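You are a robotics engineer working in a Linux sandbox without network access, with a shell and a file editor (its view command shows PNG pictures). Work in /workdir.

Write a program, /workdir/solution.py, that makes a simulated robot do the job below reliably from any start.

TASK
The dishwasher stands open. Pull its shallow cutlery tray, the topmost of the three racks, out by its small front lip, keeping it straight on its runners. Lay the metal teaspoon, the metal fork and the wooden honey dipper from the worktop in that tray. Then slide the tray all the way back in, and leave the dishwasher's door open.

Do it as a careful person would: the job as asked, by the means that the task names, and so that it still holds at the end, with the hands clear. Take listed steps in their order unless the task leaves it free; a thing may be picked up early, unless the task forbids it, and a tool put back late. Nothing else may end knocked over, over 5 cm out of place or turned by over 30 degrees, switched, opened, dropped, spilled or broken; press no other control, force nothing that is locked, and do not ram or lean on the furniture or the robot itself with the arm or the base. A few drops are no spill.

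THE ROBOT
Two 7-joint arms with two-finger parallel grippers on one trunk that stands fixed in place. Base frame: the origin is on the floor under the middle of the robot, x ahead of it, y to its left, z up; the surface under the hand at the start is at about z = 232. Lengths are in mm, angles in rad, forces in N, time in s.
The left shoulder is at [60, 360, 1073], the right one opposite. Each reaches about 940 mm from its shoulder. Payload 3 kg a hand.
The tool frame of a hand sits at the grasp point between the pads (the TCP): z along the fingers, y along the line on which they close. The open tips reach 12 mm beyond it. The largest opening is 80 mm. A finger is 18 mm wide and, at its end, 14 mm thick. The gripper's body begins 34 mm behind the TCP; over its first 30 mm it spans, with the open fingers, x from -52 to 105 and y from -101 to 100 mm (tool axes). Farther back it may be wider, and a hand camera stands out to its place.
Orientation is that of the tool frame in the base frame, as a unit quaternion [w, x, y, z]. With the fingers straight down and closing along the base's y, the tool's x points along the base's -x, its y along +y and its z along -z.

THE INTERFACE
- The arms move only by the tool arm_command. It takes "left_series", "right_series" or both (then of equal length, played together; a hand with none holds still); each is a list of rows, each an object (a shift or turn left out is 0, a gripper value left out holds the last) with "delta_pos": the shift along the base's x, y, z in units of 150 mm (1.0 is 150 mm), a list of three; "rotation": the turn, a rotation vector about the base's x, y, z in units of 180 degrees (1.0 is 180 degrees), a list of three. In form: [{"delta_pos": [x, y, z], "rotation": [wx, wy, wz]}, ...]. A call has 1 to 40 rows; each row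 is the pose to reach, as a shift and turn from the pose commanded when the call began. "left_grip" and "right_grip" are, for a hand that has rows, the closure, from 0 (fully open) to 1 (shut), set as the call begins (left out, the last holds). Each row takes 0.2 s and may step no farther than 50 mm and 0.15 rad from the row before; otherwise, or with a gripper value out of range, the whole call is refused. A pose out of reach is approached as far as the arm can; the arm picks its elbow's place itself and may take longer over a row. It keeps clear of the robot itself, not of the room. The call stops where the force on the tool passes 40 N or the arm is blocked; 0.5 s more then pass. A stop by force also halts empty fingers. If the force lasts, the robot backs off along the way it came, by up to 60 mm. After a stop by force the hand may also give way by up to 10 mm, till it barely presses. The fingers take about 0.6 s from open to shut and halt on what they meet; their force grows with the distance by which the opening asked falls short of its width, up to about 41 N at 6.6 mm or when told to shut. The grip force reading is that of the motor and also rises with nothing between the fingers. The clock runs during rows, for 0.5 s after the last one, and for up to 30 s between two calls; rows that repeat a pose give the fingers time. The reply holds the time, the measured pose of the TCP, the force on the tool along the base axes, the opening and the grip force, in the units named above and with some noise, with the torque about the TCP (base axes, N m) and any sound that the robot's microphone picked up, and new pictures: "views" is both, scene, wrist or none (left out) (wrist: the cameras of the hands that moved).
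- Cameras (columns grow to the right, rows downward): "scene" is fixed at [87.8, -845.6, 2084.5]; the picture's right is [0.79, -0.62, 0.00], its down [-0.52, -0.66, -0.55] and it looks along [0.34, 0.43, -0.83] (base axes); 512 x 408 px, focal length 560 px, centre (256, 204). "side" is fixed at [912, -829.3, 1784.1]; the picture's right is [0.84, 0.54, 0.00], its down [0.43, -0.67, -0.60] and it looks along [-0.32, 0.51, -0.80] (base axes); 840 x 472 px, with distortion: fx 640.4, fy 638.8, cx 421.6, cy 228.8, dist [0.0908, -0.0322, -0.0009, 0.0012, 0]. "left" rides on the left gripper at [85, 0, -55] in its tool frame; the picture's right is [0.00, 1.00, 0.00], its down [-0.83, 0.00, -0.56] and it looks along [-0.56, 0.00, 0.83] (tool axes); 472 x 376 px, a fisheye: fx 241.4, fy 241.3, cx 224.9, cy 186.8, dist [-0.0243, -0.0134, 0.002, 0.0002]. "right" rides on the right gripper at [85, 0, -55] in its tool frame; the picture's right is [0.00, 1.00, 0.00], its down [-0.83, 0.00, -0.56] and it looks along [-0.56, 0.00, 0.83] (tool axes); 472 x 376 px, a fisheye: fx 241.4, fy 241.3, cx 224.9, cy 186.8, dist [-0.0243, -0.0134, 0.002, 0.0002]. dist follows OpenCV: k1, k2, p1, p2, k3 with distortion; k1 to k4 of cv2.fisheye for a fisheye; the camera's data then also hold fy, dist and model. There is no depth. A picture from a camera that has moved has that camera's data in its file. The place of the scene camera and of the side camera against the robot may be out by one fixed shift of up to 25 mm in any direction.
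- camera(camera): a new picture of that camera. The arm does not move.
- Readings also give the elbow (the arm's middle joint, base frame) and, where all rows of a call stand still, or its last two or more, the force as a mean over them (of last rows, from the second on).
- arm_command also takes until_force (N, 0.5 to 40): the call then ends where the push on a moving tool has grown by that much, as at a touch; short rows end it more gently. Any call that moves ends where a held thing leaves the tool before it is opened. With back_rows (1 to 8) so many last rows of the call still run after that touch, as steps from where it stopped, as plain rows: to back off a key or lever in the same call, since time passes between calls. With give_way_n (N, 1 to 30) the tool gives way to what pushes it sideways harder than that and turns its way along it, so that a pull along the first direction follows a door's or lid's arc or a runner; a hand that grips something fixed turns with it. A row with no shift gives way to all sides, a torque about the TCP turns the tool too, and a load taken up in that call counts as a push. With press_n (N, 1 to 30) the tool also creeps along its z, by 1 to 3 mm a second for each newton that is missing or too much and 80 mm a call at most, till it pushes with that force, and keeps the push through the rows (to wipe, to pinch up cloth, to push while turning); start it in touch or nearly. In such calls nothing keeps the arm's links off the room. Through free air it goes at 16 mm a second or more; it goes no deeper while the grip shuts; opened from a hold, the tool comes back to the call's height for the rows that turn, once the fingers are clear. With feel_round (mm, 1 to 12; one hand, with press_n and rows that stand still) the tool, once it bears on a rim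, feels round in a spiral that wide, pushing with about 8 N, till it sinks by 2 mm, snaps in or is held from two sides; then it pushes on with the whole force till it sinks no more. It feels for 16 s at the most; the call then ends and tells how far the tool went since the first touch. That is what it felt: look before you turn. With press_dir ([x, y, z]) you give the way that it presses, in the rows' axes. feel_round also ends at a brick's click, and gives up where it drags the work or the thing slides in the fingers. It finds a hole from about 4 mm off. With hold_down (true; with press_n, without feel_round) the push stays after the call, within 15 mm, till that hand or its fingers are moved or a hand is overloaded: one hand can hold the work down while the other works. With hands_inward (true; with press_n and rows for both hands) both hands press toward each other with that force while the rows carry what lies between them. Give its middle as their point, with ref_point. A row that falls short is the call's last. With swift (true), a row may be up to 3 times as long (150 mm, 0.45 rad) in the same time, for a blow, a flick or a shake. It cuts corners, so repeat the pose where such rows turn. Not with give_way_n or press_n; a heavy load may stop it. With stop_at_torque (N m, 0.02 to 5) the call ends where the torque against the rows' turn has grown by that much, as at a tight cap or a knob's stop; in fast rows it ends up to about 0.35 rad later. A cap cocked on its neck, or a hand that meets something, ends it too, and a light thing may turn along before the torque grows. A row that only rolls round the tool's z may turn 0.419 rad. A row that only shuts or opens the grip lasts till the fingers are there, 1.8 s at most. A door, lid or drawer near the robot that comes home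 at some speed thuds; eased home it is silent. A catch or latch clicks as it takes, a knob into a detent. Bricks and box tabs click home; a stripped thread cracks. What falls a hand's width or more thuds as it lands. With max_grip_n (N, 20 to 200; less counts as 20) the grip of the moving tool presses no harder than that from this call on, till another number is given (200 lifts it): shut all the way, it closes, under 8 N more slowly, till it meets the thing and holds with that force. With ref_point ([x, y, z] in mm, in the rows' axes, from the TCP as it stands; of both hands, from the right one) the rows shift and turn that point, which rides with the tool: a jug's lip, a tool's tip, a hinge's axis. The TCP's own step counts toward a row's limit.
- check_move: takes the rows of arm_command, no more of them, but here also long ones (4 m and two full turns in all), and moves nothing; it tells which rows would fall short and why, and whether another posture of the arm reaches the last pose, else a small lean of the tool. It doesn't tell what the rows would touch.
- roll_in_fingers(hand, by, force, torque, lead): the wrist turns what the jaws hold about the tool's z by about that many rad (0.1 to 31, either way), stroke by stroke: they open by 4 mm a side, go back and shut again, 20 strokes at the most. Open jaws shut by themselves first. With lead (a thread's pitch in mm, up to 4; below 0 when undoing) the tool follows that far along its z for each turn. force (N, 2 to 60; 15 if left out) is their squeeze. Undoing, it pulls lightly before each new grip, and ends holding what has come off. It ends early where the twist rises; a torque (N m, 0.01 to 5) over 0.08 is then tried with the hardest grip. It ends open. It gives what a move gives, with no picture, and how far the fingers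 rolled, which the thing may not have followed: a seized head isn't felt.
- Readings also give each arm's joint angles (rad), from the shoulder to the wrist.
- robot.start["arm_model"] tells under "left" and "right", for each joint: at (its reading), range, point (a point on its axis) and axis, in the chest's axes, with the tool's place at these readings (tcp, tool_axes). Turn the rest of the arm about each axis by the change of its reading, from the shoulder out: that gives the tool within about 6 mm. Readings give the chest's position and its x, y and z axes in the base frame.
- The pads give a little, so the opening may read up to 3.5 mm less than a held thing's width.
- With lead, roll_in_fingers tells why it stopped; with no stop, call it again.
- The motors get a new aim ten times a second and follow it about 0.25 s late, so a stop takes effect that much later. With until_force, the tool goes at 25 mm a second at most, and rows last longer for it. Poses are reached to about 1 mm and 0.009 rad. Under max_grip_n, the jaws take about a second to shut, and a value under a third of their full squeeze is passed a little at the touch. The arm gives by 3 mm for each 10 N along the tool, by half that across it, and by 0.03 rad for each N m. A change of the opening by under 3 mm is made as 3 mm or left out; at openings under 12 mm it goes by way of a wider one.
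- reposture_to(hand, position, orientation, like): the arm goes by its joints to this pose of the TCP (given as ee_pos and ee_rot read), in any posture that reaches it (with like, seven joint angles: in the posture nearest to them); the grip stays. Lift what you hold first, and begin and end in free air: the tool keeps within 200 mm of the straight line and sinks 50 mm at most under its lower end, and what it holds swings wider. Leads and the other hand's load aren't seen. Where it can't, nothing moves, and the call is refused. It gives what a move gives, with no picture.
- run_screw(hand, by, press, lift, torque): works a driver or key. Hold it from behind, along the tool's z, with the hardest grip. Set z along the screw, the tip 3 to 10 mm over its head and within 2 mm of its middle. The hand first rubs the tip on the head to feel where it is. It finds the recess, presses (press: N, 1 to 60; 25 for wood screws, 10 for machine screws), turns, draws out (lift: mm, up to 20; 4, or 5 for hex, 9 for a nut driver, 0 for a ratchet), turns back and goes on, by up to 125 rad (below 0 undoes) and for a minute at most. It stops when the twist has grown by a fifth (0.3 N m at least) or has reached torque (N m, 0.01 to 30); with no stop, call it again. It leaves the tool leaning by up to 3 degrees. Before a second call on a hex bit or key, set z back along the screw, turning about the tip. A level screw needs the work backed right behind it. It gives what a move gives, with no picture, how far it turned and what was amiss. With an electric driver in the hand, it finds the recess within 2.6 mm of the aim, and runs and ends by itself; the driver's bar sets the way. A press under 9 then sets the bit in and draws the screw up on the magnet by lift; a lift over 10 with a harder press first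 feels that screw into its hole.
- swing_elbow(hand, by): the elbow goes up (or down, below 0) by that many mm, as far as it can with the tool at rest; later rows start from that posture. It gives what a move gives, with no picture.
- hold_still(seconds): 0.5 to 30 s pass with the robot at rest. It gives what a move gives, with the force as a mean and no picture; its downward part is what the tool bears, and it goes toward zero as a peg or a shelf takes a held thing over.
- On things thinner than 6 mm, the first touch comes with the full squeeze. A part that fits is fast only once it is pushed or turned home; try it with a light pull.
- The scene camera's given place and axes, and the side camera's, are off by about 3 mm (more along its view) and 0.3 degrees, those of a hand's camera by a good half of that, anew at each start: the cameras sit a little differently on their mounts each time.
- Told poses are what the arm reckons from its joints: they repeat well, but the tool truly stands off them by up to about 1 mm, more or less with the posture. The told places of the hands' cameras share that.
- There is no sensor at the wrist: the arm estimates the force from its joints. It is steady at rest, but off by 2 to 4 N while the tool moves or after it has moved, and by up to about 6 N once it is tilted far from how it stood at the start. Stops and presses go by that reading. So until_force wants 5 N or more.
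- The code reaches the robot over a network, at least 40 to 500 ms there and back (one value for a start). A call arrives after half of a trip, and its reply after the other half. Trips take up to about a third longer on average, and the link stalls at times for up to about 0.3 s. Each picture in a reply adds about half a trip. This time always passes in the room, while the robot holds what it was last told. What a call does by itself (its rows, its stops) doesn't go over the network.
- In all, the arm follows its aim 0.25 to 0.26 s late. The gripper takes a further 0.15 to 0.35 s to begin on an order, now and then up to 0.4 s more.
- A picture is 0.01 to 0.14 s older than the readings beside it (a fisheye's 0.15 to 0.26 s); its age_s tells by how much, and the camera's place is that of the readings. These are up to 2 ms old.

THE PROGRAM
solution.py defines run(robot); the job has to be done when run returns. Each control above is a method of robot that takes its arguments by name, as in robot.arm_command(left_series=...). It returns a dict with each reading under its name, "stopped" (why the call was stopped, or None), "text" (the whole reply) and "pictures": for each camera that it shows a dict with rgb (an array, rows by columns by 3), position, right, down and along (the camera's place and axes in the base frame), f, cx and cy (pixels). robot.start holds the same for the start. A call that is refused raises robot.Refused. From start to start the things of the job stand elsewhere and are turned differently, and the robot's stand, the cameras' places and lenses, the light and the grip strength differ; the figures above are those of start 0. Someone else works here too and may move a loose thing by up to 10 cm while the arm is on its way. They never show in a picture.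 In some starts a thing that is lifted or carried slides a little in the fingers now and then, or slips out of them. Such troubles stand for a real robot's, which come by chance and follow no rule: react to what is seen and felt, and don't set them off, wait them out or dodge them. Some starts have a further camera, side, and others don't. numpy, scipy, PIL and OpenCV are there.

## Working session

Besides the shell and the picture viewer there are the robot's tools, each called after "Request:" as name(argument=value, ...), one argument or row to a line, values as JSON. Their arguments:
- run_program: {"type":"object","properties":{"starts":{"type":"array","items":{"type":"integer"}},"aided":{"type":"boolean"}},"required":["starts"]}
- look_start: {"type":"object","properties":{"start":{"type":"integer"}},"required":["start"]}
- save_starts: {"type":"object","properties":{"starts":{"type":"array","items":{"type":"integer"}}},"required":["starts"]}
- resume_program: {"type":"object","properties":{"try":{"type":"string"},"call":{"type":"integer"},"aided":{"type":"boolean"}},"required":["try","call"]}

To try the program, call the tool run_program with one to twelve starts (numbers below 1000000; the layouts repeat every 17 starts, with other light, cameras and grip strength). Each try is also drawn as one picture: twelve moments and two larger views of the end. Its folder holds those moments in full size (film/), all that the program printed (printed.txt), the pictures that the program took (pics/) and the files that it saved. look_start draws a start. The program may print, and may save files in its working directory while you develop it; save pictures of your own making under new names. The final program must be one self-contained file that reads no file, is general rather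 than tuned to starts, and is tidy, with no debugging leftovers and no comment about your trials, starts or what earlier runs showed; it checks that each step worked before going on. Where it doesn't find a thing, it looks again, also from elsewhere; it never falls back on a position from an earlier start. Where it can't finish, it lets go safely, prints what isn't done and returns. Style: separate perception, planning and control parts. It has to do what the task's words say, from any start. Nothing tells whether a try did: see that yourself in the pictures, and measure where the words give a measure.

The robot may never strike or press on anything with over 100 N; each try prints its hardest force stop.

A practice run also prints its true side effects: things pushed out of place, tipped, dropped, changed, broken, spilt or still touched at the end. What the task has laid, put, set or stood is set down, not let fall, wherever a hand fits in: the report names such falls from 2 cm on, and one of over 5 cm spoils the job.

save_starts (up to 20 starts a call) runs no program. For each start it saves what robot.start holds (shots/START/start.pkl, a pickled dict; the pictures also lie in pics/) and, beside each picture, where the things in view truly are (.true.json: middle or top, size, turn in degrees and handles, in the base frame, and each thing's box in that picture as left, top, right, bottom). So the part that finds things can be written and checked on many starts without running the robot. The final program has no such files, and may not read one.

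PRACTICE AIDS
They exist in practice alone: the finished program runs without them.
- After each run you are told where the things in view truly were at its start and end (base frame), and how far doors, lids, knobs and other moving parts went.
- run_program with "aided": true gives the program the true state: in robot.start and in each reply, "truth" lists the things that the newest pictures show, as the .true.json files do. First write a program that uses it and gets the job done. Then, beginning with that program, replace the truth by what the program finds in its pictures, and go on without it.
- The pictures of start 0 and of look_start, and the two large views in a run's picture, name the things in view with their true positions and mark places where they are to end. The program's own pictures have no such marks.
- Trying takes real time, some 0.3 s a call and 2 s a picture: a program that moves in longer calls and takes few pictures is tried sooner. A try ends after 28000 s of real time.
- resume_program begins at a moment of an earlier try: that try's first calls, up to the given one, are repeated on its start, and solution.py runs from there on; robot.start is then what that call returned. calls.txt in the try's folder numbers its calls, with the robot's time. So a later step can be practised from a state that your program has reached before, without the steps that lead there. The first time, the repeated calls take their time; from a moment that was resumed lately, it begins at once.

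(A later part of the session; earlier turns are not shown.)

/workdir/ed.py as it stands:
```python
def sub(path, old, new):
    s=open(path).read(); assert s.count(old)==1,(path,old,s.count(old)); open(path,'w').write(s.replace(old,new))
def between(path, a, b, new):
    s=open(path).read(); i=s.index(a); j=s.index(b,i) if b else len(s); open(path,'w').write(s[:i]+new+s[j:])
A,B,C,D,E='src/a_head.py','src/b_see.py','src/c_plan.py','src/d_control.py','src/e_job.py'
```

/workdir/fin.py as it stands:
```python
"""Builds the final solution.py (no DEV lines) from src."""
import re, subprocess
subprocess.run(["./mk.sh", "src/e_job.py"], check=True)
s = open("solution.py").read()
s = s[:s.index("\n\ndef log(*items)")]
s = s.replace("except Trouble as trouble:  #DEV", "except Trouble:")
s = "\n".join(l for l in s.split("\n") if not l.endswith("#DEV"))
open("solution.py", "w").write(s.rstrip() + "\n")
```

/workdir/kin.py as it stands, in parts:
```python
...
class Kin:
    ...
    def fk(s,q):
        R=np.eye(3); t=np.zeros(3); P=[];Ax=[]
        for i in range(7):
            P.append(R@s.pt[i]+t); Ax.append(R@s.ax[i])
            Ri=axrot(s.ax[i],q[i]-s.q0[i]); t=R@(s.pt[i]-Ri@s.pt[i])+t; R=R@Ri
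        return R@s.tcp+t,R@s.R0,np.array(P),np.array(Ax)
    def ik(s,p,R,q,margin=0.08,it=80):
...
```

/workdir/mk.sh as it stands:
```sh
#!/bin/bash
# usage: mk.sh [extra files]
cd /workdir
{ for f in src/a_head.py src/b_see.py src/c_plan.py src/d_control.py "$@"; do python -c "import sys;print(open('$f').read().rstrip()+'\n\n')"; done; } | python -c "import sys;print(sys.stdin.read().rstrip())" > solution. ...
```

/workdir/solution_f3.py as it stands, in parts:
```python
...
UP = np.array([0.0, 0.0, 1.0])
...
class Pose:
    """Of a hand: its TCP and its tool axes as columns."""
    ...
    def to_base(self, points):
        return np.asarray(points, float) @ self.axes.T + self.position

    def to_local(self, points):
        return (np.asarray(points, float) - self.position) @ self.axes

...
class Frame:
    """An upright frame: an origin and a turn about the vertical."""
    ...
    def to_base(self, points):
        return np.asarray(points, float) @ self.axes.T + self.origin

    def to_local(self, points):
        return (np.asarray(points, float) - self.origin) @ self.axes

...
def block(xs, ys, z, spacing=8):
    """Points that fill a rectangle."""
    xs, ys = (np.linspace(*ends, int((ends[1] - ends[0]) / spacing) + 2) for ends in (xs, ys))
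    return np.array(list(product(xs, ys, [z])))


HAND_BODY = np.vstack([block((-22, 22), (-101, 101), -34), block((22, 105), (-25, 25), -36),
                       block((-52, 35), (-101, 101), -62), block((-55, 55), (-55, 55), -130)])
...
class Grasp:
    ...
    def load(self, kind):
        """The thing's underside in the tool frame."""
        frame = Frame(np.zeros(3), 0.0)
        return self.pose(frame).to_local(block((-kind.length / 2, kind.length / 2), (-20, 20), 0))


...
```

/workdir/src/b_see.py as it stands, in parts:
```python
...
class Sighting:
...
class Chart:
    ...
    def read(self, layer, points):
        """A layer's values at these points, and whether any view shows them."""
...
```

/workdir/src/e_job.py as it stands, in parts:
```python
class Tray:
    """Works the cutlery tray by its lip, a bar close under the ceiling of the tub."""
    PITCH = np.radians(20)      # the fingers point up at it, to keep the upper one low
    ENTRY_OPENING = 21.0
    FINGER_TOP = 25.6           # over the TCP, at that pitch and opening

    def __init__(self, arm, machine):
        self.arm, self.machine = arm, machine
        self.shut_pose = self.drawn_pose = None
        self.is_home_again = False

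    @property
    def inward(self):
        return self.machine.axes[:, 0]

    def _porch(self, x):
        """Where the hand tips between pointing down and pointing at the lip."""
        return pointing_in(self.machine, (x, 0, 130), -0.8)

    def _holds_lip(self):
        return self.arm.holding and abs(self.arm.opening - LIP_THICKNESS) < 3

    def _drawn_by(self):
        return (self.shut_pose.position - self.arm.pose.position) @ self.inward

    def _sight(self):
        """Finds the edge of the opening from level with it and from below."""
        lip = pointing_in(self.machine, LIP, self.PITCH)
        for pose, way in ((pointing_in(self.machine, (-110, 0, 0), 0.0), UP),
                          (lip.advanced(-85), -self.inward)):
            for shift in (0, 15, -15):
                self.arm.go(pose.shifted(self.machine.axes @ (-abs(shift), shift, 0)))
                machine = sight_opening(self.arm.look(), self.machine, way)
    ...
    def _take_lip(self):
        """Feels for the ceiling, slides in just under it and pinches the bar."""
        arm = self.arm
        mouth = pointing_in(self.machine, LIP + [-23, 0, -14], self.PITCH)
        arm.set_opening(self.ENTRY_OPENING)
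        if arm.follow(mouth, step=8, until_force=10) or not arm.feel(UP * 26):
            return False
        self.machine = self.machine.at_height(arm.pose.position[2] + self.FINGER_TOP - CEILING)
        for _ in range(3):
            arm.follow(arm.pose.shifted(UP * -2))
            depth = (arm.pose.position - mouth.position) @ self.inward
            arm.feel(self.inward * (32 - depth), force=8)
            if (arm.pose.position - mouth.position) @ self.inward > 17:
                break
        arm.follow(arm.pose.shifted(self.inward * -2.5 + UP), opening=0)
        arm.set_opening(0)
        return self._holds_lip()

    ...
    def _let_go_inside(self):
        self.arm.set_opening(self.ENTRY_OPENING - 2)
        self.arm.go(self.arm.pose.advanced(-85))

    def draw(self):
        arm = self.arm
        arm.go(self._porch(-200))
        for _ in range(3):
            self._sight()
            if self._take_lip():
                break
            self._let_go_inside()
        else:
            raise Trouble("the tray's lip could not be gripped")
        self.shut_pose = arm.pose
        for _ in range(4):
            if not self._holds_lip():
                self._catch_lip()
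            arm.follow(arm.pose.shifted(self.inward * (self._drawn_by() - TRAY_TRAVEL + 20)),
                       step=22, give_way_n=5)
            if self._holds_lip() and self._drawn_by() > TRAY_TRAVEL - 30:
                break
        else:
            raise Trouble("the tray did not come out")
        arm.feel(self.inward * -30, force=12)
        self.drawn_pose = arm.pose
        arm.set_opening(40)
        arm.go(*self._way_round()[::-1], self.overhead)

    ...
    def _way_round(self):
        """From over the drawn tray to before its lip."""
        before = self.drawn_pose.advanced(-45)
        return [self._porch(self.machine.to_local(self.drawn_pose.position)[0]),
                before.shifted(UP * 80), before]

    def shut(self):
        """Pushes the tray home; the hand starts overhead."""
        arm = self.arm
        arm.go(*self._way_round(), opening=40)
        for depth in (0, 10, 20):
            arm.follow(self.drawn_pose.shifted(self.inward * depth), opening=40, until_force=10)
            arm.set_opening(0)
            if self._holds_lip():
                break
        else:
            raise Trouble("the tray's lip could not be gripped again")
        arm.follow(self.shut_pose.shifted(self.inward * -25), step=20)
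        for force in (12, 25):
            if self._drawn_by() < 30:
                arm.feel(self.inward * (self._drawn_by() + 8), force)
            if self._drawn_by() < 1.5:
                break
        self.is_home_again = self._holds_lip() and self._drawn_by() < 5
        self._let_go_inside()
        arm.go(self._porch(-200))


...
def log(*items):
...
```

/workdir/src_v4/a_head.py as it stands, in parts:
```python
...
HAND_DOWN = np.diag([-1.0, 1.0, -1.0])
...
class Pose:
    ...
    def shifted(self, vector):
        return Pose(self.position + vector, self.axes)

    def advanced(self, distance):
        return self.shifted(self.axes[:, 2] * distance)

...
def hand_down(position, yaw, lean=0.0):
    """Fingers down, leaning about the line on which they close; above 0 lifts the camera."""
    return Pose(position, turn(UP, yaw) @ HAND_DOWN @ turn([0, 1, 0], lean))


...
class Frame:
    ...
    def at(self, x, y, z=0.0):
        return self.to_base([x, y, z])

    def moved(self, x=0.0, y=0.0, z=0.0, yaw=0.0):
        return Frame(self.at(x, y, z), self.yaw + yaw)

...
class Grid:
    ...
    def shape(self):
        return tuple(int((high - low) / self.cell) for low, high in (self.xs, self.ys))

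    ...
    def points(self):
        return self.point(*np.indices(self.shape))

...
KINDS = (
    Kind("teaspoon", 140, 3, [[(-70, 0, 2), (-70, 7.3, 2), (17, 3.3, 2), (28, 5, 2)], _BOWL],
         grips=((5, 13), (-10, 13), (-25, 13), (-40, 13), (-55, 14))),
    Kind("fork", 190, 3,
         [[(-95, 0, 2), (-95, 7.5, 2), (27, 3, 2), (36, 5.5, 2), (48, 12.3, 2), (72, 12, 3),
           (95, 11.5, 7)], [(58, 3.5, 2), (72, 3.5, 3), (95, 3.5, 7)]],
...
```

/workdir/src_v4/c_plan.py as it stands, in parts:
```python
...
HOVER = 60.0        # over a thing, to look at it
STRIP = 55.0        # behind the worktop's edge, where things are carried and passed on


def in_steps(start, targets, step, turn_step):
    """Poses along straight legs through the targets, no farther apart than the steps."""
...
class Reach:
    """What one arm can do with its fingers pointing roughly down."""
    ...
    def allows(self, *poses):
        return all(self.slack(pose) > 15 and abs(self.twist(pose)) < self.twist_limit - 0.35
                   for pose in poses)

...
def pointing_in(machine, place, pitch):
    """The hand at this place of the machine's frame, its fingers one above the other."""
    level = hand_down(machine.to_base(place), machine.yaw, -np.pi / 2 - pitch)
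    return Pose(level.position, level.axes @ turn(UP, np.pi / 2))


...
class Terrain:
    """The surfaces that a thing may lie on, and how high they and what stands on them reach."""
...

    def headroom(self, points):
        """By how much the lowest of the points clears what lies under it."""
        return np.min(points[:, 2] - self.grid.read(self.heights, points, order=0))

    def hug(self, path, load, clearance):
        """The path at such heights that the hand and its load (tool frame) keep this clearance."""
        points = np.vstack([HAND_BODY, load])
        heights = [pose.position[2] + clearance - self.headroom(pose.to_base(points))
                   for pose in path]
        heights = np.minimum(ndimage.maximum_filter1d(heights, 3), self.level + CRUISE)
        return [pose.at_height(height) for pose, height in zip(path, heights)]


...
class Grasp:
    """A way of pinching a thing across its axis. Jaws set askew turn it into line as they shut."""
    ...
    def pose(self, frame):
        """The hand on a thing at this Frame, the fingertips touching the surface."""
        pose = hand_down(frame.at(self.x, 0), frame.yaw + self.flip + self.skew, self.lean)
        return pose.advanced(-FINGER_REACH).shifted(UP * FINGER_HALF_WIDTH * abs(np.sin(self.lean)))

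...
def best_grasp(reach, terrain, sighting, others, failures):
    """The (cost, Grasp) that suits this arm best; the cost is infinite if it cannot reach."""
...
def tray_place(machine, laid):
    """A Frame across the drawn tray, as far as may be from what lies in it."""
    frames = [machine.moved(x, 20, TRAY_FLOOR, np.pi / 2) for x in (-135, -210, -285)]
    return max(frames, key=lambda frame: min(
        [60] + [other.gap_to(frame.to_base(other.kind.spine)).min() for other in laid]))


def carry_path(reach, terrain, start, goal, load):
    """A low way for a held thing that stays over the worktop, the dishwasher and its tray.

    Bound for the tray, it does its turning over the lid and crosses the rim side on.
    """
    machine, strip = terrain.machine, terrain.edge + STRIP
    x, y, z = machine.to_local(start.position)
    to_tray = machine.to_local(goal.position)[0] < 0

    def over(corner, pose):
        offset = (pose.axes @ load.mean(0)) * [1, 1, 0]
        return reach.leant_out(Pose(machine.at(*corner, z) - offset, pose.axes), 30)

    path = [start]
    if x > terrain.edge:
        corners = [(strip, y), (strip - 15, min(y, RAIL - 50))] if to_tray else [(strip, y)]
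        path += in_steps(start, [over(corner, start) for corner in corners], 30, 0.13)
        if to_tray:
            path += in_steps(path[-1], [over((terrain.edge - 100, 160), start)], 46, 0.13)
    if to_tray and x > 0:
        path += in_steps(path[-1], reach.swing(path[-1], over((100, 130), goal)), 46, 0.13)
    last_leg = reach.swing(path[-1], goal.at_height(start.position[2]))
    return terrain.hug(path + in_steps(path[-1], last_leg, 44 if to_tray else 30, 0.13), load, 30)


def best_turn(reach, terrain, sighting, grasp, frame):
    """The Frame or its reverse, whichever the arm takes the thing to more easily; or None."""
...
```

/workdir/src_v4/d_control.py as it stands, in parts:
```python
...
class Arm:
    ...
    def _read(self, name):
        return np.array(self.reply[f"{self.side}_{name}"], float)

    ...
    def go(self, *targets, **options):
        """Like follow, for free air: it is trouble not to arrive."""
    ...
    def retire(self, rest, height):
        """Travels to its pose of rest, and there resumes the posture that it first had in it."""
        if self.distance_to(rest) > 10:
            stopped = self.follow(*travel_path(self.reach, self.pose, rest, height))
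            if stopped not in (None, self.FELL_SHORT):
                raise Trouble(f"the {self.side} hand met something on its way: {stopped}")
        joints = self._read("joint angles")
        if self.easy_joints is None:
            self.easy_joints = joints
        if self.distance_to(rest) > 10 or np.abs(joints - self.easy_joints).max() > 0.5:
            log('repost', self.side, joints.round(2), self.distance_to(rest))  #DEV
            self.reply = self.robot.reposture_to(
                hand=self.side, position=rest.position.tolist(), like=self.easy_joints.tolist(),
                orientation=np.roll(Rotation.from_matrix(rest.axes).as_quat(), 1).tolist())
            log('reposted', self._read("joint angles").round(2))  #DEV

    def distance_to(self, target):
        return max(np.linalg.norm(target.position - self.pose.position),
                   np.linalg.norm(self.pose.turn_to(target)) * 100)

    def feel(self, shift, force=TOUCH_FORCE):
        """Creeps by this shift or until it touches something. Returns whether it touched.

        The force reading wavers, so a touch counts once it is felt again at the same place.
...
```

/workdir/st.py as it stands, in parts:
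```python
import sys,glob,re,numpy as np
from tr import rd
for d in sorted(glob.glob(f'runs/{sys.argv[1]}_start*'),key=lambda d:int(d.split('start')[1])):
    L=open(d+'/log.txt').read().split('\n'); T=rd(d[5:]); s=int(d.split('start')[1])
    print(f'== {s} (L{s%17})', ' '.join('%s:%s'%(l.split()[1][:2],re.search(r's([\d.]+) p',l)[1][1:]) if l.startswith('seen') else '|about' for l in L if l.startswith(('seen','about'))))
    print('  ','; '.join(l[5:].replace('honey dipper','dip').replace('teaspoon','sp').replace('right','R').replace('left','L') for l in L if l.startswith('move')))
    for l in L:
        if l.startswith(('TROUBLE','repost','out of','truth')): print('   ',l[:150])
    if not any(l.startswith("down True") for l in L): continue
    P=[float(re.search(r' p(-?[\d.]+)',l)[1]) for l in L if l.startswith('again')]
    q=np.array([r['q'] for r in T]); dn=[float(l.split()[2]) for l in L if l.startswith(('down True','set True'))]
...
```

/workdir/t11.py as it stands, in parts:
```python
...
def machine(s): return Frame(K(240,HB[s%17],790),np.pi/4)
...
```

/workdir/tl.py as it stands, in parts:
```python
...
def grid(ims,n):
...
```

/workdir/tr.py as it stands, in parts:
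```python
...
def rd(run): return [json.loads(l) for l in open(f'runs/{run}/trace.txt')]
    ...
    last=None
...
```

View /workdir/view/a.png

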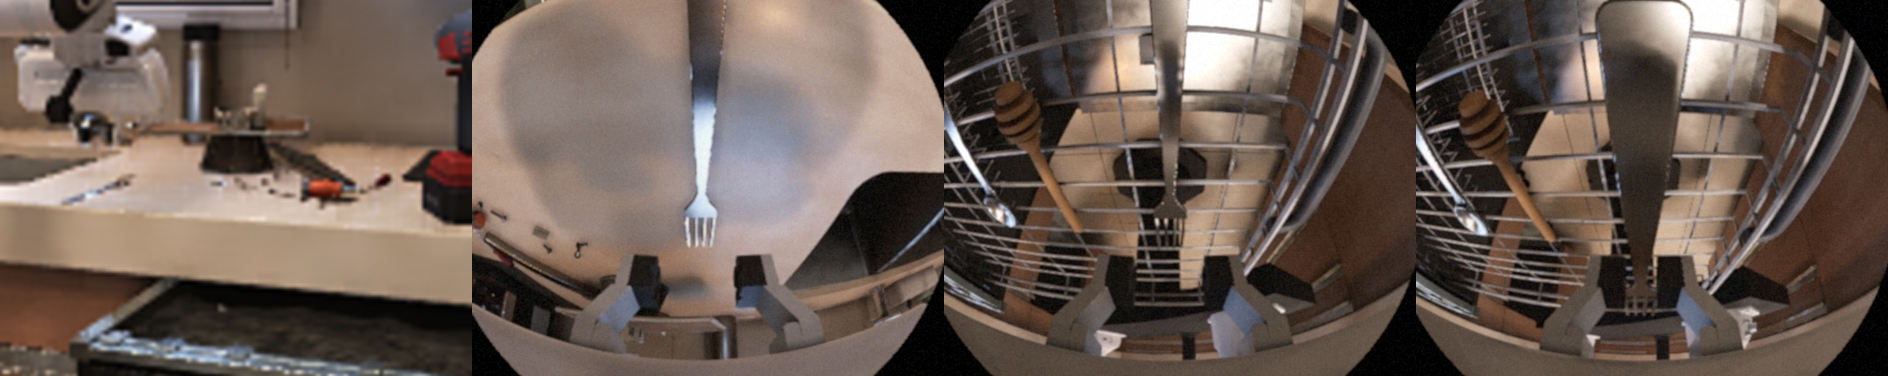

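```bash
cd /workdir && cat > solution.py <<'EOF'
import numpy as np
def run(robot):
    for k in ('right_ee_pos','right_ee_rot','right_width'): print(k, np.round(robot.start[k],2))
    r=robot.camera(camera='right')
    print([(t['name'],t['centre'],t['yaw'],t['tilt']) for t in r['truth'] if 'dipper' in t['name']])
EOF
```

```text
(no output)
```

Request:
resume_program(
  try="032_start164",
  call=73,
  aided=true,
)

```text
start 164: the program ran to its end; ended at 196 s after 1 calls; force stops 0; side effects: door screw was pushed out of place; honey dipper is still touched; picture: runs/035_start164/film.png
truly, at the start (base frame, mm): dishwasher cutlery rack middle [934.0, -195.0, 734.0], slid to 0.0 (shut 0.0, open 420.0); teaspoon middle [721.0, 57.0, 901.0], turned 92.0 degrees; table fork middle [688.0, 156.0, 901.0], turned 42.0 degrees; honey dipper middle [610.0, 192.0, 909.0], turned 13.0 degrees; torx screw middle [789.0, -19.0, 901.0], turned 34.0 degrees; panel clip middle [878.0, 96.0, 903.0], turned 5.0 degrees; dishwasher filter middle [955.0, 295.0, 956.0], turned -33.0 degrees; stubby orange screwdriver middle [946.0, -10.0, 908.0], turned -37.0 degrees; driver bit middle [931.0, -42.0, 900.0], turned -17.0 degrees
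truly, at the end (base frame, mm): dishwasher cutlery rack middle [637.0, -492.0, 734.0], slid to 420.0 (shut 0.0, open 420.0); teaspoon middle [617.0, -474.0, 739.0], turned 135.0 degrees; dishwasher cutlery basket top [638.0, -491.0, 735.0], turned -45.0 degrees; table fork middle [688.0, 156.0, 901.0], turned 42.0 degrees; honey dipper middle [562.0, -524.0, 787.0], turned -44.0 degrees
truly, parts that move: dishwasher cutlery rack slides from 0 (shut) to 420 (open) mm: 0 at the start, 0 to 420 on the way, 420 at the end; drill direction switch slides from -5 (shut) to 5 (open) mm: 5 at the start, 5 to 5 on the way, 5 at the end; dishwasher upper rack slides from 0 (shut) to 420 (open) mm: 0 at the start, 0 to 0 on the way, 0 at the end; upper spray arm turns from 0 (shut) to 360 (open) degrees: 0 at the start, 0 to 0 on the way, -0 at the end; drill trigger slides from 0 (shut) to 8 (open) mm: -0 at the start, -0 to -0 on the way, -0 at the end
right_ee_pos [ 559.7 -522.2  798.6]
right_ee_rot [-0.    0.39  0.92  0.  ]
right_width 6.5
[('honey dipper', [562.0, -524.0, 787.0], -44.0, 21)]
```

```bash
cd /workdir && cp solution_f3.py solution.py; python - <<'EOF'
import cv2,numpy as np,glob
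d=sorted(glob.glob('runs/03[5-9]_start164'))[-1]
fs=['runs/032_start164/pics/090_right.png',sorted(glob.glob(d+'/pics/*right.png'))[-1],'runs/032_start164/pics/106_right.png']; print(fs)
cv2.imwrite('view/a.png',np.hstack([(255*(cv2.imread(f)/255.)**.8).astype(np.uint8) for f in fs]))
EOF
```

```text
['runs/032_start164/pics/090_right.png', 'runs/035_start164/pics/099_right.png', 'runs/032_start164/pics/106_right.png']
```

View /workdir/view/a.png

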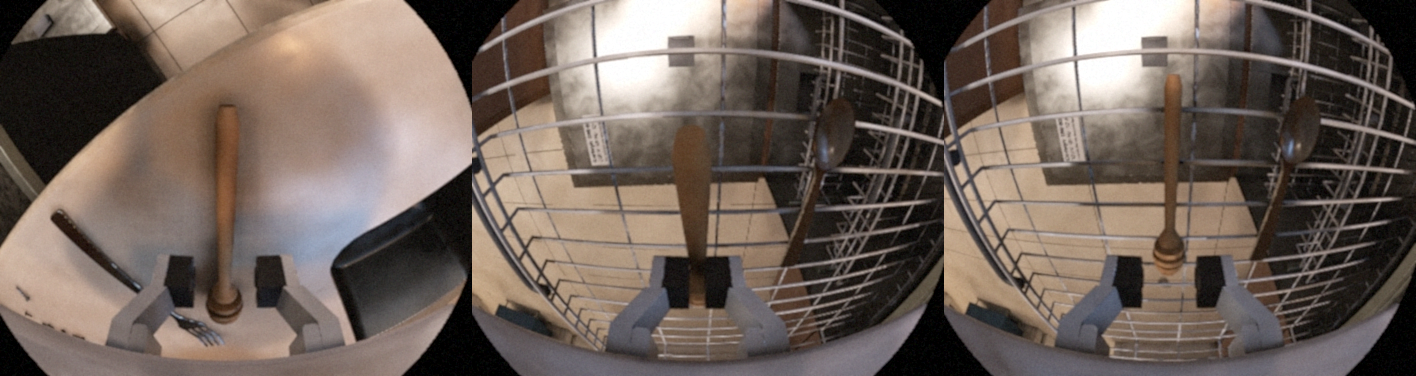

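```bash
cd /workdir && cmp solution.py solution_f3.py && cat > t30.py <<'EOF'
import pickle,glob,numpy as np
from kin import Kin
from tr import rd
from solution import *
HB={L:-798 for L in range(17)}; HB.update({L:-747 for L in (6,8,9,10,16)}); HB.update({L:-848 for L in (1,12,15)})
body=np.vstack([HAND_BODY,block((-12,12),(-37,37),12)])
for run in ('027_start60','027_start55','027_start66','027_start61'):
    L=int(run[-2:])%17; st=pickle.load(open(f'shots/{L}/start.pkl','rb')); K=Kin(st,'right')
    M=Frame(np.array([(240-HB[L])/2**.5,(240+HB[L])/2**.5,790.]),np.pi/4)
    T=[r for r in rd(run) if r['side']=='right']; i=[k for k,r in enumerate(T) if 'shut' in r['by']][0]
    q0=np.array(T[i-1]['q']); lip=T[i]
    for up in (80,130,180):
        q1=K.ik(np.array(lip['p'])+UP*up,np.array(lip['R']),lip['q'])
        worst=1e9; line=''
        for s in np.linspace(0,1,21):
            p,R,P,_=K.fk(q0+(q1-q0)*s); pts=M.to_local(Pose(p,R).to_base(body))
            d=np.hypot(np.maximum(0,-390-pts[:,0]),np.maximum(0,pts[:,2]+30)).min(); worst=min(worst,d)
            if round(s*20)%5==0: line+=str(M.to_local(p).round().astype(int))+'w'+str(M.to_local(P[5]).round().astype(int)[[0,2]])+' '
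        print(run[-2:],up,q1.round(2),'clear %.0f'%worst,line if up==130 else '')
EOF
python t30.py
```

```text
60 80 [-0.85  1.03 -0.36  1.92  1.41  2.27 -1.41] clear 0 
60 130 [-0.83  0.9  -0.39  2.02  1.4   2.28 -1.36] clear 10 [-239   45  221]w[-282  427] [-301   72  138]w[-345  357] [-322   87  103]w[-435  273] [-348   54   92]w[-541  181] [-424    3   79]w[-649   88] 
60 180 [-0.81  0.76 -0.42  2.11  1.4   2.29 -1.3 ] clear 42 
55 80 [-1.04  1.03 -0.15  1.81  1.39  2.12 -1.28] clear 4 
55 130 [-1.03  0.9  -0.16  1.91  1.39  2.13 -1.24] clear 9 [-240   46  221]w[-277  429] [-299   67  138]w[-346  358] [-323   80   97]w[-439  275] [-350   53   84]w[-545  183] [-425    6   79]w[-648   86] 
55 180 [-1.03  0.76 -0.17  1.99  1.4   2.14 -1.18] clear 43 
66 80 [-1.5   1.16  0.41  1.65  1.1   1.77 -1.06] clear 7 
66 130 [-1.53  1.03  0.43  1.76  1.13  1.77 -1.03] clear 10 [-241   42  221]w[-276  428] [-292   50  136]w[-356  352] [-320   57   89]w[-453  266] [-353   39   76]w[-554  175] [-424    2   80]w[-644   81] 
66 180 [-1.56  0.91  0.46  1.84  1.18  1.78 -0.99] clear 41 
61 80 [-0.99  1.   -0.22  1.92  1.33  2.17 -1.39] clear 1 
61 130 [-0.98  0.86 -0.24  2.02  1.33  2.18 -1.34] clear 11 [-241   44  220]w[-281  427] [-298   65  141]w[-347  359] [-321   77  105]w[-439  276] [-350   48   92]w[-544  183] [-424    1   78]w[-649   87] 
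61 180 [-0.97  0.72 -0.26  2.1   1.34  2.19 -1.28] clear 44 
```

```bash
cd /workdir && cat > e40.py <<'EOF'
from ed import *
# ---- posture
sub(D, '''    @property
    def opening(self):
''', '''    @property
    def joints(self):
        return self._read("joint angles")

    @property
    def opening(self):
''')
between(D, '''        joints = self._read("joint angles")
        if self.easy_joints is None:''', '''    def distance_to(self, target):''', '''        if self.easy_joints is None:
            self.easy_joints = self.joints
        if self.distance_to(rest) > 10 or np.abs(self.joints - self.easy_joints).max() > 0.5:
            self.reposture(rest, self.easy_joints)

    def reposture(self, goal, joints):
        """Goes by its joints to a pose in free air, into a posture that it has had there."""
        log('repost', self.side, self.joints.round(2), joints.round(2))  #DEV
        with suppress(self.robot.Refused):
            self.reply = self.robot.reposture_to(
                hand=self.side, position=goal.position.tolist(), like=joints.tolist(),
                orientation=np.roll(Rotation.from_matrix(goal.axes).as_quat(), 1).tolist())
            log('reposted', self.joints.round(2), self.reply['stopped'], self.distance_to(goal))  #DEV
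        self.go(goal)

''')
sub(E, '''        self.shut_pose = self.drawn_pose = None
''', '''        self.shut_pose = self.drawn_pose = self.front_joints = None
''')
sub(E, '''    def _porch(self, x):
        """Where the hand tips between pointing down and pointing at the lip."""
        return pointing_in(self.machine, (x, 0, 130), -0.8)
''', '''    @property
    def porch(self):
        """Where the hand tips between pointing down and pointing at the shut tray's lip."""
        return pointing_in(self.machine, (-200, 0, 130), -0.8)

    @property
    def overhead(self):
        """A pose over the drawn tray."""
        return hand_down(self.machine.at(-240, 40, 220), self.machine.yaw - np.pi / 2)

    def _before_lip(self, height=0.0):
        """A pose in front of the drawn tray."""
        return self.drawn_pose.advanced(-45).shifted(UP * height)
''')
sub(E, '''        arm = self.arm
        arm.go(self._porch(-200))
''', '''        arm = self.arm
        arm.go(self.porch)
''')
between(E, '''        arm.go(*self._way_round()[::-1], self.overhead)''', '''        for depth in (0, 10, 20):''', '''        arm.go(self._before_lip(), self._before_lip(self.WAY_UP))
        self.front_joints = arm.joints
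        arm.go(self.overhead)

    def shut(self):
        """Pushes the tray home; the hand starts overhead."""
        arm = self.arm
        arm.reposture(self._before_lip(self.WAY_UP), self.front_joints)
        arm.go(self._before_lip(), opening=40)
''')
sub(E, '''        self._let_go_inside()
        arm.go(self._porch(-200))
''', '''        self._let_go_inside()
        arm.go(self.porch)
''')
sub(E, '''    FINGER_TOP = 25.6           # over the TCP, at that pitch and opening
''', '''    FINGER_TOP = 25.6           # over the TCP, at that pitch and opening
    WAY_UP = 220.0              # over the lip, where the hand has room to tip
''')
# ---- litter
sub(C, '''STRIP = 55.0        # behind the worktop's edge, where things are carried and passed on
''', '''STRIP = 55.0        # behind the worktop's edge, where things are carried and passed on
LEEWAY = 30.0       # under a carried thing, which may tilt in the fingers
LITTER = 25.0       # the height of what may lie on the worktop, too small to be measured
''')
sub(C, '''    def headroom(self, points):
        """By how much the lowest of the points clears what lies under it."""
        return np.min(points[:, 2] - self.grid.read(self.heights, points, order=0))

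    def hug(self, path, load, clearance):
''', '''    def headroom(self, points, litter=0.0):
        """By how much the lowest of the points clears what lies under it."""
        heights, on_worktop = (self.grid.read(layer, points, order=0)
                               for layer in (self.heights, self.on_worktop))
        return np.min(points[:, 2] - np.maximum(heights, (self.level + litter) * on_worktop))

    def hug(self, path, load, clearance, litter=0.0):
''')
sub(C, '''clearance - self.headroom(pose.to_base(points))
''', '''clearance - self.headroom(pose.to_base(points), litter)
''')
sub(C, '''    return terrain.hug(path + in_steps(path[-1], last_leg, 44 if to_tray else 30, 0.13), load, 30)
''', '''    path += in_steps(path[-1], last_leg, 44 if to_tray else 30, 0.13)
    return terrain.hug(path, load, LEEWAY, LITTER)
''')
EOF
python e40.py && python fin.py && awk 'length>100 {print FNR": "$0}' solution.py; python - <<'EOF'
import pickle
from solution import *
st=pickle.load(open('shots/11/start.pkl','rb')); M=Frame(np.array([(240+798)/2**.5,(240-798)/2**.5,790.]),np.pi/4)
R=Reach(st,'right',Pose(np.array(st['right_ee_pos'],float),HAND_DOWN)); te=Terrain(M,897.,247.)
s=Sighting(KINDS[2],Frame(np.array([610,192,897.]),np.radians(13)),1,1,None); g=Grasp(10,7,0,0)
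pl=best_turn(R,te,s,g,tray_place(M,[])); 
print([tuple(M.to_local(p.position).round().astype(int).tolist()) for p in carry_path(R,te,g.pose(s.frame),g.pose(pl),g.load(s.kind))][::2])
EOF
./mk.sh src/e_job.py
```

```text
Traceback (most recent call last):
  File "<stdin>", line 7, in <module>
  File "/workdir/solution.py", line 754, in pose
    pose = hand_down(frame.at(self.x, 0), frame.yaw + self.flip + self.skew, self.lean)
                     ^^^^^^^^
AttributeError: 'NoneType' object has no attribute 'at'
```

Request:
run_program(
  starts=[161,164,148,140],
  aided=true,
)

```text
start 161: the program ran to its end; ended at 271 s after 115 calls; force stops 0; side effects: none; picture: runs/036_start161/film.png
truly, at the start (base frame, mm): dishwasher cutlery rack middle [898.0, -160.0, 734.0], slid to 0.0 (shut 0.0, open 420.0); teaspoon middle [658.0, 120.0, 901.0], turned 46.0 degrees; table fork middle [665.0, 212.0, 901.0], turned 45.0 degrees; honey dipper middle [605.0, 233.0, 909.0], turned -130.0 degrees; panel clip middle [843.0, 132.0, 903.0], turned 5.0 degrees; stubby orange screwdriver middle [910.0, 25.0, 908.0], turned -37.0 degrees; dishwasher filter middle [919.0, 330.0, 956.0], turned -33.0 degrees; driver bit middle [895.0, -7.0, 900.0], turned -17.0 degrees
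truly, at the end (base frame, mm): dishwasher cutlery rack middle [898.0, -159.0, 734.0], slid to 0.0 (shut 0.0, open 420.0); teaspoon middle [881.0, -140.0, 739.0], turned -45.0 degrees; table fork middle [776.0, -247.0, 739.0], turned 134.0 degrees; honey dipper middle [829.0, -195.0, 747.0], turned 135.0 degrees
truly, parts that move: dishwasher cutlery rack slides from 0 (shut) to 420 (open) mm: 0 at the start, 0 to 420 on the way, 0 at the end; drill direction switch slides from -5 (shut) to 5 (open) mm: 5 at the start, 5 to 5 on the way, 5 at the end; drill trigger slides from 0 (shut) to 8 (open) mm: -0 at the start, -0 to -0 on the way, -0 at the end; dishwasher upper rack slides from 0 (shut) to 420 (open) mm: 0 at the start, 0 to 0 on the way, 0 at the end; upper spray arm turns from 0 (shut) to 360 (open) degrees: 0 at the start, 0 to 0 on the way, 0 at the end; drill chuck turns from 0 (shut) to 360 (open) degrees: 0 at the start, 0 to 0 on the way, 0 at the end; drill battery catch turns from 0 (shut) to 10 (open) degrees: -0 at the start, -0 to -0 on the way, -0 at the end

start 164: the program ran to its end; ended at 293 s after 116 calls; force stops 0; side effects: none; picture: runs/036_start164/film.png
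truly, at the start (base frame, mm): dishwasher cutlery rack middle [934.0, -195.0, 734.0], slid to 0.0 (shut 0.0, open 420.0); teaspoon middle [721.0, 57.0, 901.0], turned 92.0 degrees; table fork middle [688.0, 156.0, 901.0], turned 42.0 degrees; honey dipper middle [610.0, 192.0, 909.0], turned 13.0 degrees; torx screw middle [789.0, -19.0, 901.0], turned 34.0 degrees; panel clip middle [878.0, 96.0, 903.0], turned 5.0 degrees; dishwasher filter middle [955.0, 295.0, 956.0], turned -33.0 degrees; stubby orange screwdriver middle [946.0, -10.0, 908.0], turned -37.0 degrees; driver bit middle [931.0, -42.0, 900.0], turned -17.0 degrees
truly, at the end (base frame, mm): dishwasher cutlery rack middle [934.0, -195.0, 734.0], slid to 0.0 (shut 0.0, open 420.0); teaspoon middle [917.0, -178.0, 739.0], turned 135.0 degrees; table fork middle [808.0, -283.0, 739.0], turned 135.0 degrees; honey dipper middle [859.0, -227.0, 747.0], turned -46.0 degrees
truly, parts that move: dishwasher cutlery rack slides from 0 (shut) to 420 (open) mm: 0 at the start, 0 to 420 on the way, 0 at the end; drill direction switch slides from -5 (shut) to 5 (open) mm: 5 at the start, 5 to 5 on the way, 5 at the end; dishwasher upper rack slides from 0 (shut) to 420 (open) mm: 0 at the start, 0 to 0 on the way, 0 at the end; upper spray arm turns from 0 (shut) to 360 (open) degrees: 0 at the start, 0 to 0 on the way, 0 at the end; drill chuck turns from 0 (shut) to 360 (open) degrees: 0 at the start, 0 to 0 on the way, 0 at the end; drill battery catch turns from 0 (shut) to 10 (open) degrees: -0 at the start, -0 to -0 on the way, -0 at the end

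start 148: the program ran to its end; ended at 323 s after 131 calls; force stops 0; side effects: none; picture: runs/036_start148/film.png
truly, at the start (base frame, mm): teaspoon middle [711.0, 9.0, 901.0], turned -33.0 degrees; table fork middle [726.0, 174.0, 901.0], turned -135.0 degrees; honey dipper middle [703.0, 226.0, 909.0], turned -144.0 degrees; torx screw middle [824.0, -54.0, 901.0], turned 34.0 degrees; panel clip middle [914.0, 61.0, 903.0], turned 5.0 degrees; torx screw middle [925.0, 3.0, 901.0], turned 106.0 degrees; dishwasher filter middle [990.0, 260.0, 956.0], turned -33.0 degrees; stubby orange screwdriver middle [981.0, -45.0, 908.0], turned -37.0 degrees
truly, at the end (base frame, mm): dishwasher cutlery rack middle [969.0, -230.0, 734.0], slid to 0.0 (shut 0.0, open 420.0); teaspoon middle [853.0, -321.0, 739.0], turned -45.0 degrees; table fork middle [955.0, -210.0, 739.0], turned -45.0 degrees; honey dipper middle [906.0, -268.0, 747.0], turned -45.0 degrees
truly, parts that move: dishwasher upper rack slides from 0 (shut) to 420 (open) mm: 0 at the start, 0 to 0 on the way, 0 at the end; dishwasher cutlery rack slides from 0 (shut) to 420 (open) mm: 0 at the start, 0 to 420 on the way, 0 at the end; upper spray arm turns from 0 (shut) to 360 (open) degrees: 0 at the start, 0 to 0 on the way, 0 at the end; drill direction switch slides from -5 (shut) to 5 (open) mm: 5 at the start, 5 to 5 on the way, 5 at the end; drill chuck turns from 0 (shut) to 360 (open) degrees: 0 at the start, 0 to 0 on the way, 0 at the end; drill battery catch turns from 0 (shut) to 10 (open) degrees: -0 at the start, -0 to -0 on the way, -0 at the end

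start 140: the program ran to its end; ended at 366 s after 153 calls; force stops 0; side effects: none; picture: runs/036_start140/film.png
truly, at the start (base frame, mm): teaspoon middle [790.0, 46.0, 901.0], turned 139.0 degrees; table fork middle [651.0, 165.0, 901.0], turned -137.0 degrees; honey dipper middle [662.0, 272.0, 909.0], turned -127.0 degrees
truly, at the end (base frame, mm): dishwasher cutlery rack middle [934.0, -195.0, 734.0], slid to 0.0 (shut 0.0, open 420.0); teaspoon middle [866.0, -231.0, 739.0], turned 135.0 degrees; table fork middle [918.0, -175.0, 739.0], turned 135.0 degrees; honey dipper middle [815.0, -284.0, 747.0], turned -45.0 degrees
truly, parts that move: dishwasher cutlery rack slides from 0 (shut) to 420 (open) mm: 0 at the start, 0 to 420 on the way, 0 at the end; dishwasher upper rack slides from 0 (shut) to 420 (open) mm: 0 at the start, 0 to 0 on the way, 0 at the end; upper spray arm turns from 0 (shut) to 360 (open) degrees: 0 at the start, 0 to 0 on the way, 0 at the end; drill chuck turns from 0 (shut) to 360 (open) degrees: 0 at the start, 0 to 0 on the way, 0 at the end; drill battery catch turns from 0 (shut) to 10 (open) degrees: -0 at the start, -0 to -0 on the way, -0 at the end
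```

```bash
cd /workdir && python fin.py && python st.py 036 | grep -v "^==" | cut -c1-170; python - <<'EOF'
from tr import *
import glob
for d in sorted(glob.glob('runs/036_start*')):
    T=[r for r in rd(d[5:]) if r['side']=='right']
    a=[r for r in T if r['by'][0]=='go' and 'draw' in r['by'][1:2] or r['by'][0]=='draw'][-2:]
    i=[k for k,r in enumerate(T) if 'shut' in r['by']][0]
    for r in T[i:i+2]: print(d[-3:],' '.join('%5.2f'%x for x in r['q']),np.round(r['elbow']).astype(int),np.round(r['p']).astype(int))
EOF
```

```text
   1.3 R fork u0 f3 l-8 k0; 4.8 L sp u5 f3 l-8 k0; 0.6 R sp u5 f0 l0 k0; 8.1 L dip u10 f0 l0 k0; 3.7 R dip u10 f3 l0 k0
    repost right [-1.3  -0.09  0.94  2.3   0.1   0.9   0.37] [-0.37 -0.05  0.02  2.3   0.    0.89  0.44]
    reposted [-0.37 -0.06  0.02  2.3   0.    0.9   0.44] None 0.4
    repost right [-0.37 -0.06  0.02  2.3  -0.    0.89  0.45] [-0.96  0.68 -0.24  2.03  1.45  2.18 -1.12]
    reposted [-0.97  0.68 -0.22  2.03  1.44  2.17 -1.12] None 0.9
   minp [0.31 0.34 0.4 ] touch -0.6..1.6 |q3|max 0.94 q6min 0.24 fmax 9
   3.3 R fork u0 f0 l22 k0; 4.8 L dip u10 f0 l0 k0; 4.1 R dip u10 f3 l0 k0; 4.9 R sp u5 f3 l0 k0
    repost right [-0.66  0.08  0.28  2.14 -0.03  0.92  0.42] [-1.08  0.75 -0.08  1.86  1.46  2.1  -1.01]
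    reposted [-1.1   0.76 -0.06  1.86  1.46  2.09 -1.01] None 0.6
   minp [0.35 0.35 0.38] touch -1.6..-0.2 |q3|max 0.65 q6min 0.40 fmax 7
   0.4 R sp u5 f0 l0 k0; 2.2 R dip u10 f3 l-8 k0; 3.6 R fork u0 f3 l22 k0
    repost right [ 0.2  -0.22 -0.5   2.45 -0.13  0.89  0.58] [-0.42 -0.19  0.11  2.46  0.03  0.88  0.46]
    reposted [-0.41 -0.2   0.1   2.46  0.03  0.88  0.46] None 0.3
    repost right [-0.4  -0.2   0.1   2.46  0.02  0.87  0.47] [-0.83  0.62 -0.41  2.2   1.4   2.24 -1.23]
    reposted [-0.85  0.62 -0.39  2.19  1.4   2.24 -1.23] None 0.9
   minp [0.29 0.38 0.46] touch -4.8..0.1 |q3|max 0.55 q6min 0.04 fmax 10
   1.2 R sp u5 f0 l-8 k0; 2.3 R dip u-5 f0 l0 k0; 2.9 R fork u0 f0 l-15 k0
    repost right [-0.94 -0.09  0.59  2.32  0.06  0.9   0.4 ] [-0.38 -0.07  0.02  2.32 -0.    0.89  0.44]
    reposted [-0.42 -0.07  0.06  2.32  0.    0.9   0.44] None 0.3
    repost right [-1.86 -0.54  1.42  2.28  0.63  1.06 -0.02] [-0.38 -0.07  0.02  2.32 -0.    0.89  0.44]
    reposted [-0.4  -0.07  0.04  2.32  0.    0.9   0.44] None 0.5
    repost right [-0.39 -0.07  0.04  2.33 -0.    0.88  0.45] [-0.95  0.67 -0.26  2.05  1.45  2.18 -1.13]
    reposted [-0.96  0.67 -0.24  2.04  1.44  2.18 -1.13] None 0.9
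   minp [0.34 0.38 0.44] touch -0.5..0.4 |q3|max 1.42 q6min 0.38 fmax 7
140 -0.97  0.68 -0.22  2.03  1.45  2.17 -1.12 [ 192 -586 1269] [ 434 -692  959]
140 -1.02  1.28 -0.16  1.58  1.42  2.15 -1.30 [ 218 -645 1087] [ 434 -692  739]
148 -1.10  0.75 -0.06  1.86  1.46  2.09 -1.01 [ 182 -608 1247] [ 468 -728  958]
148 -1.10  1.35 -0.05  1.39  1.41  2.08 -1.16 [ 203 -653 1062] [ 468 -730  738]
161 -0.85  0.62 -0.39  2.20  1.39  2.23 -1.24 [ 198 -564 1287] [ 393 -654  958]
161 -0.93  1.23 -0.28  1.76  1.41  2.21 -1.45 [ 235 -634 1103] [ 393 -654  739]
164 -0.97  0.68 -0.24  2.04  1.45  2.18 -1.12 [ 192 -585 1270] [ 430 -692  958]
164 -1.02  1.26 -0.18  1.61  1.43  2.14 -1.31 [ 219 -645 1091] [ 429 -691  739]
```

```bash
cd /workdir && python fin.py && grep -c "#DEV" solution.py; cat > t31.py <<'EOF'
import pickle,numpy as np,solution as N,solution_f3 as O
HB={L:-798 for L in range(17)}; HB.update({L:-747 for L in (6,8,9,10,16)}); HB.update({L:-848 for L in (1,12,15)})
class Flat:
    def read(self,layer,pts): return np.zeros(pts.shape[:-1]),np.ones(pts.shape[:-1],bool)
rng=np.random.default_rng(0)
cases=[(11,2,(327,502,-32))]+[(L,int(rng.integers(3)),(rng.uniform(290,480),rng.uniform(150,580),rng.uniform(-180,180))) for L in (0,6,12) for _ in range(45)]
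res={}
for name,S in (('old',O),('new',N)):
    out=[]
    for L,k,(x,y,a) in cases:
        st=pickle.load(open(f'shots/{L}/start.pkl','rb')); M=S.Frame(np.array([(240-HB[L])/2**.5,(240+HB[L])/2**.5,790.]),np.pi/4)
        R=S.Reach(st,'right',S.Pose(np.array(st['right_ee_pos'],float),S.HAND_DOWN)); te=S.Terrain(M,897.,247.)
        s=S.Sighting(S.KINDS[k],M.moved(x,y,107,np.radians(a)),1,1,Flat())
        c,g=S.best_grasp(R,te,s,[],[])
        if g is None: out.append('-'); continue
        pl=S.best_turn(R,te,s,g,S.tray_place(M,[])); out.append('.' if pl else 'X')
        if pl is None: print(name,L,k,round(x),round(y),round(a),'cost %.1f'%c,g.x,round(g.flip),round(np.degrees(g.lean)))
        if len(out)==1:
            print(name,'plain grasp reachable:',R.allows(S.Grasp(10,7,0,0).pose(s.frame),S.Grasp(10,7,0,0).pose(s.frame).shifted(S.UP*60)),'heights',[round(p.position[2]) for p in S.carry_path(R,te,g.pose(s.frame),g.pose(pl),g.load(s.kind))][::2])
    print(name,''.join(out))
EOF
python t31.py
```

```text
0
old plain grasp reachable: False heights [940, 940, 941, 941, 941, 942, 942, 940, 859, 858, 852, 852, 852, 852, 808]
old .................-.....-....---...-.........-.-.....--.........-.--..-....--......-........-...-...-......-..--..--..---...........-....
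new plain grasp reachable: False heights [965, 965, 966, 966, 966, 967, 967, 965, 884, 883, 852, 852, 852, 852, 808]
new .................-.....-....---...-.........-.-.....--.........-.--..-....--......-........-...-...-......-..--..--..---...........-....
```

```bash
cd /workdir && python -c "import solution" && cp solution.py solution_f4.py && rm -rf src_v5 && cp -r src src_v5 && grep -n "truth\|open(\|DEV\|trace" solution.py; wc -l solution.py
```

```text
1468 solution.py
```

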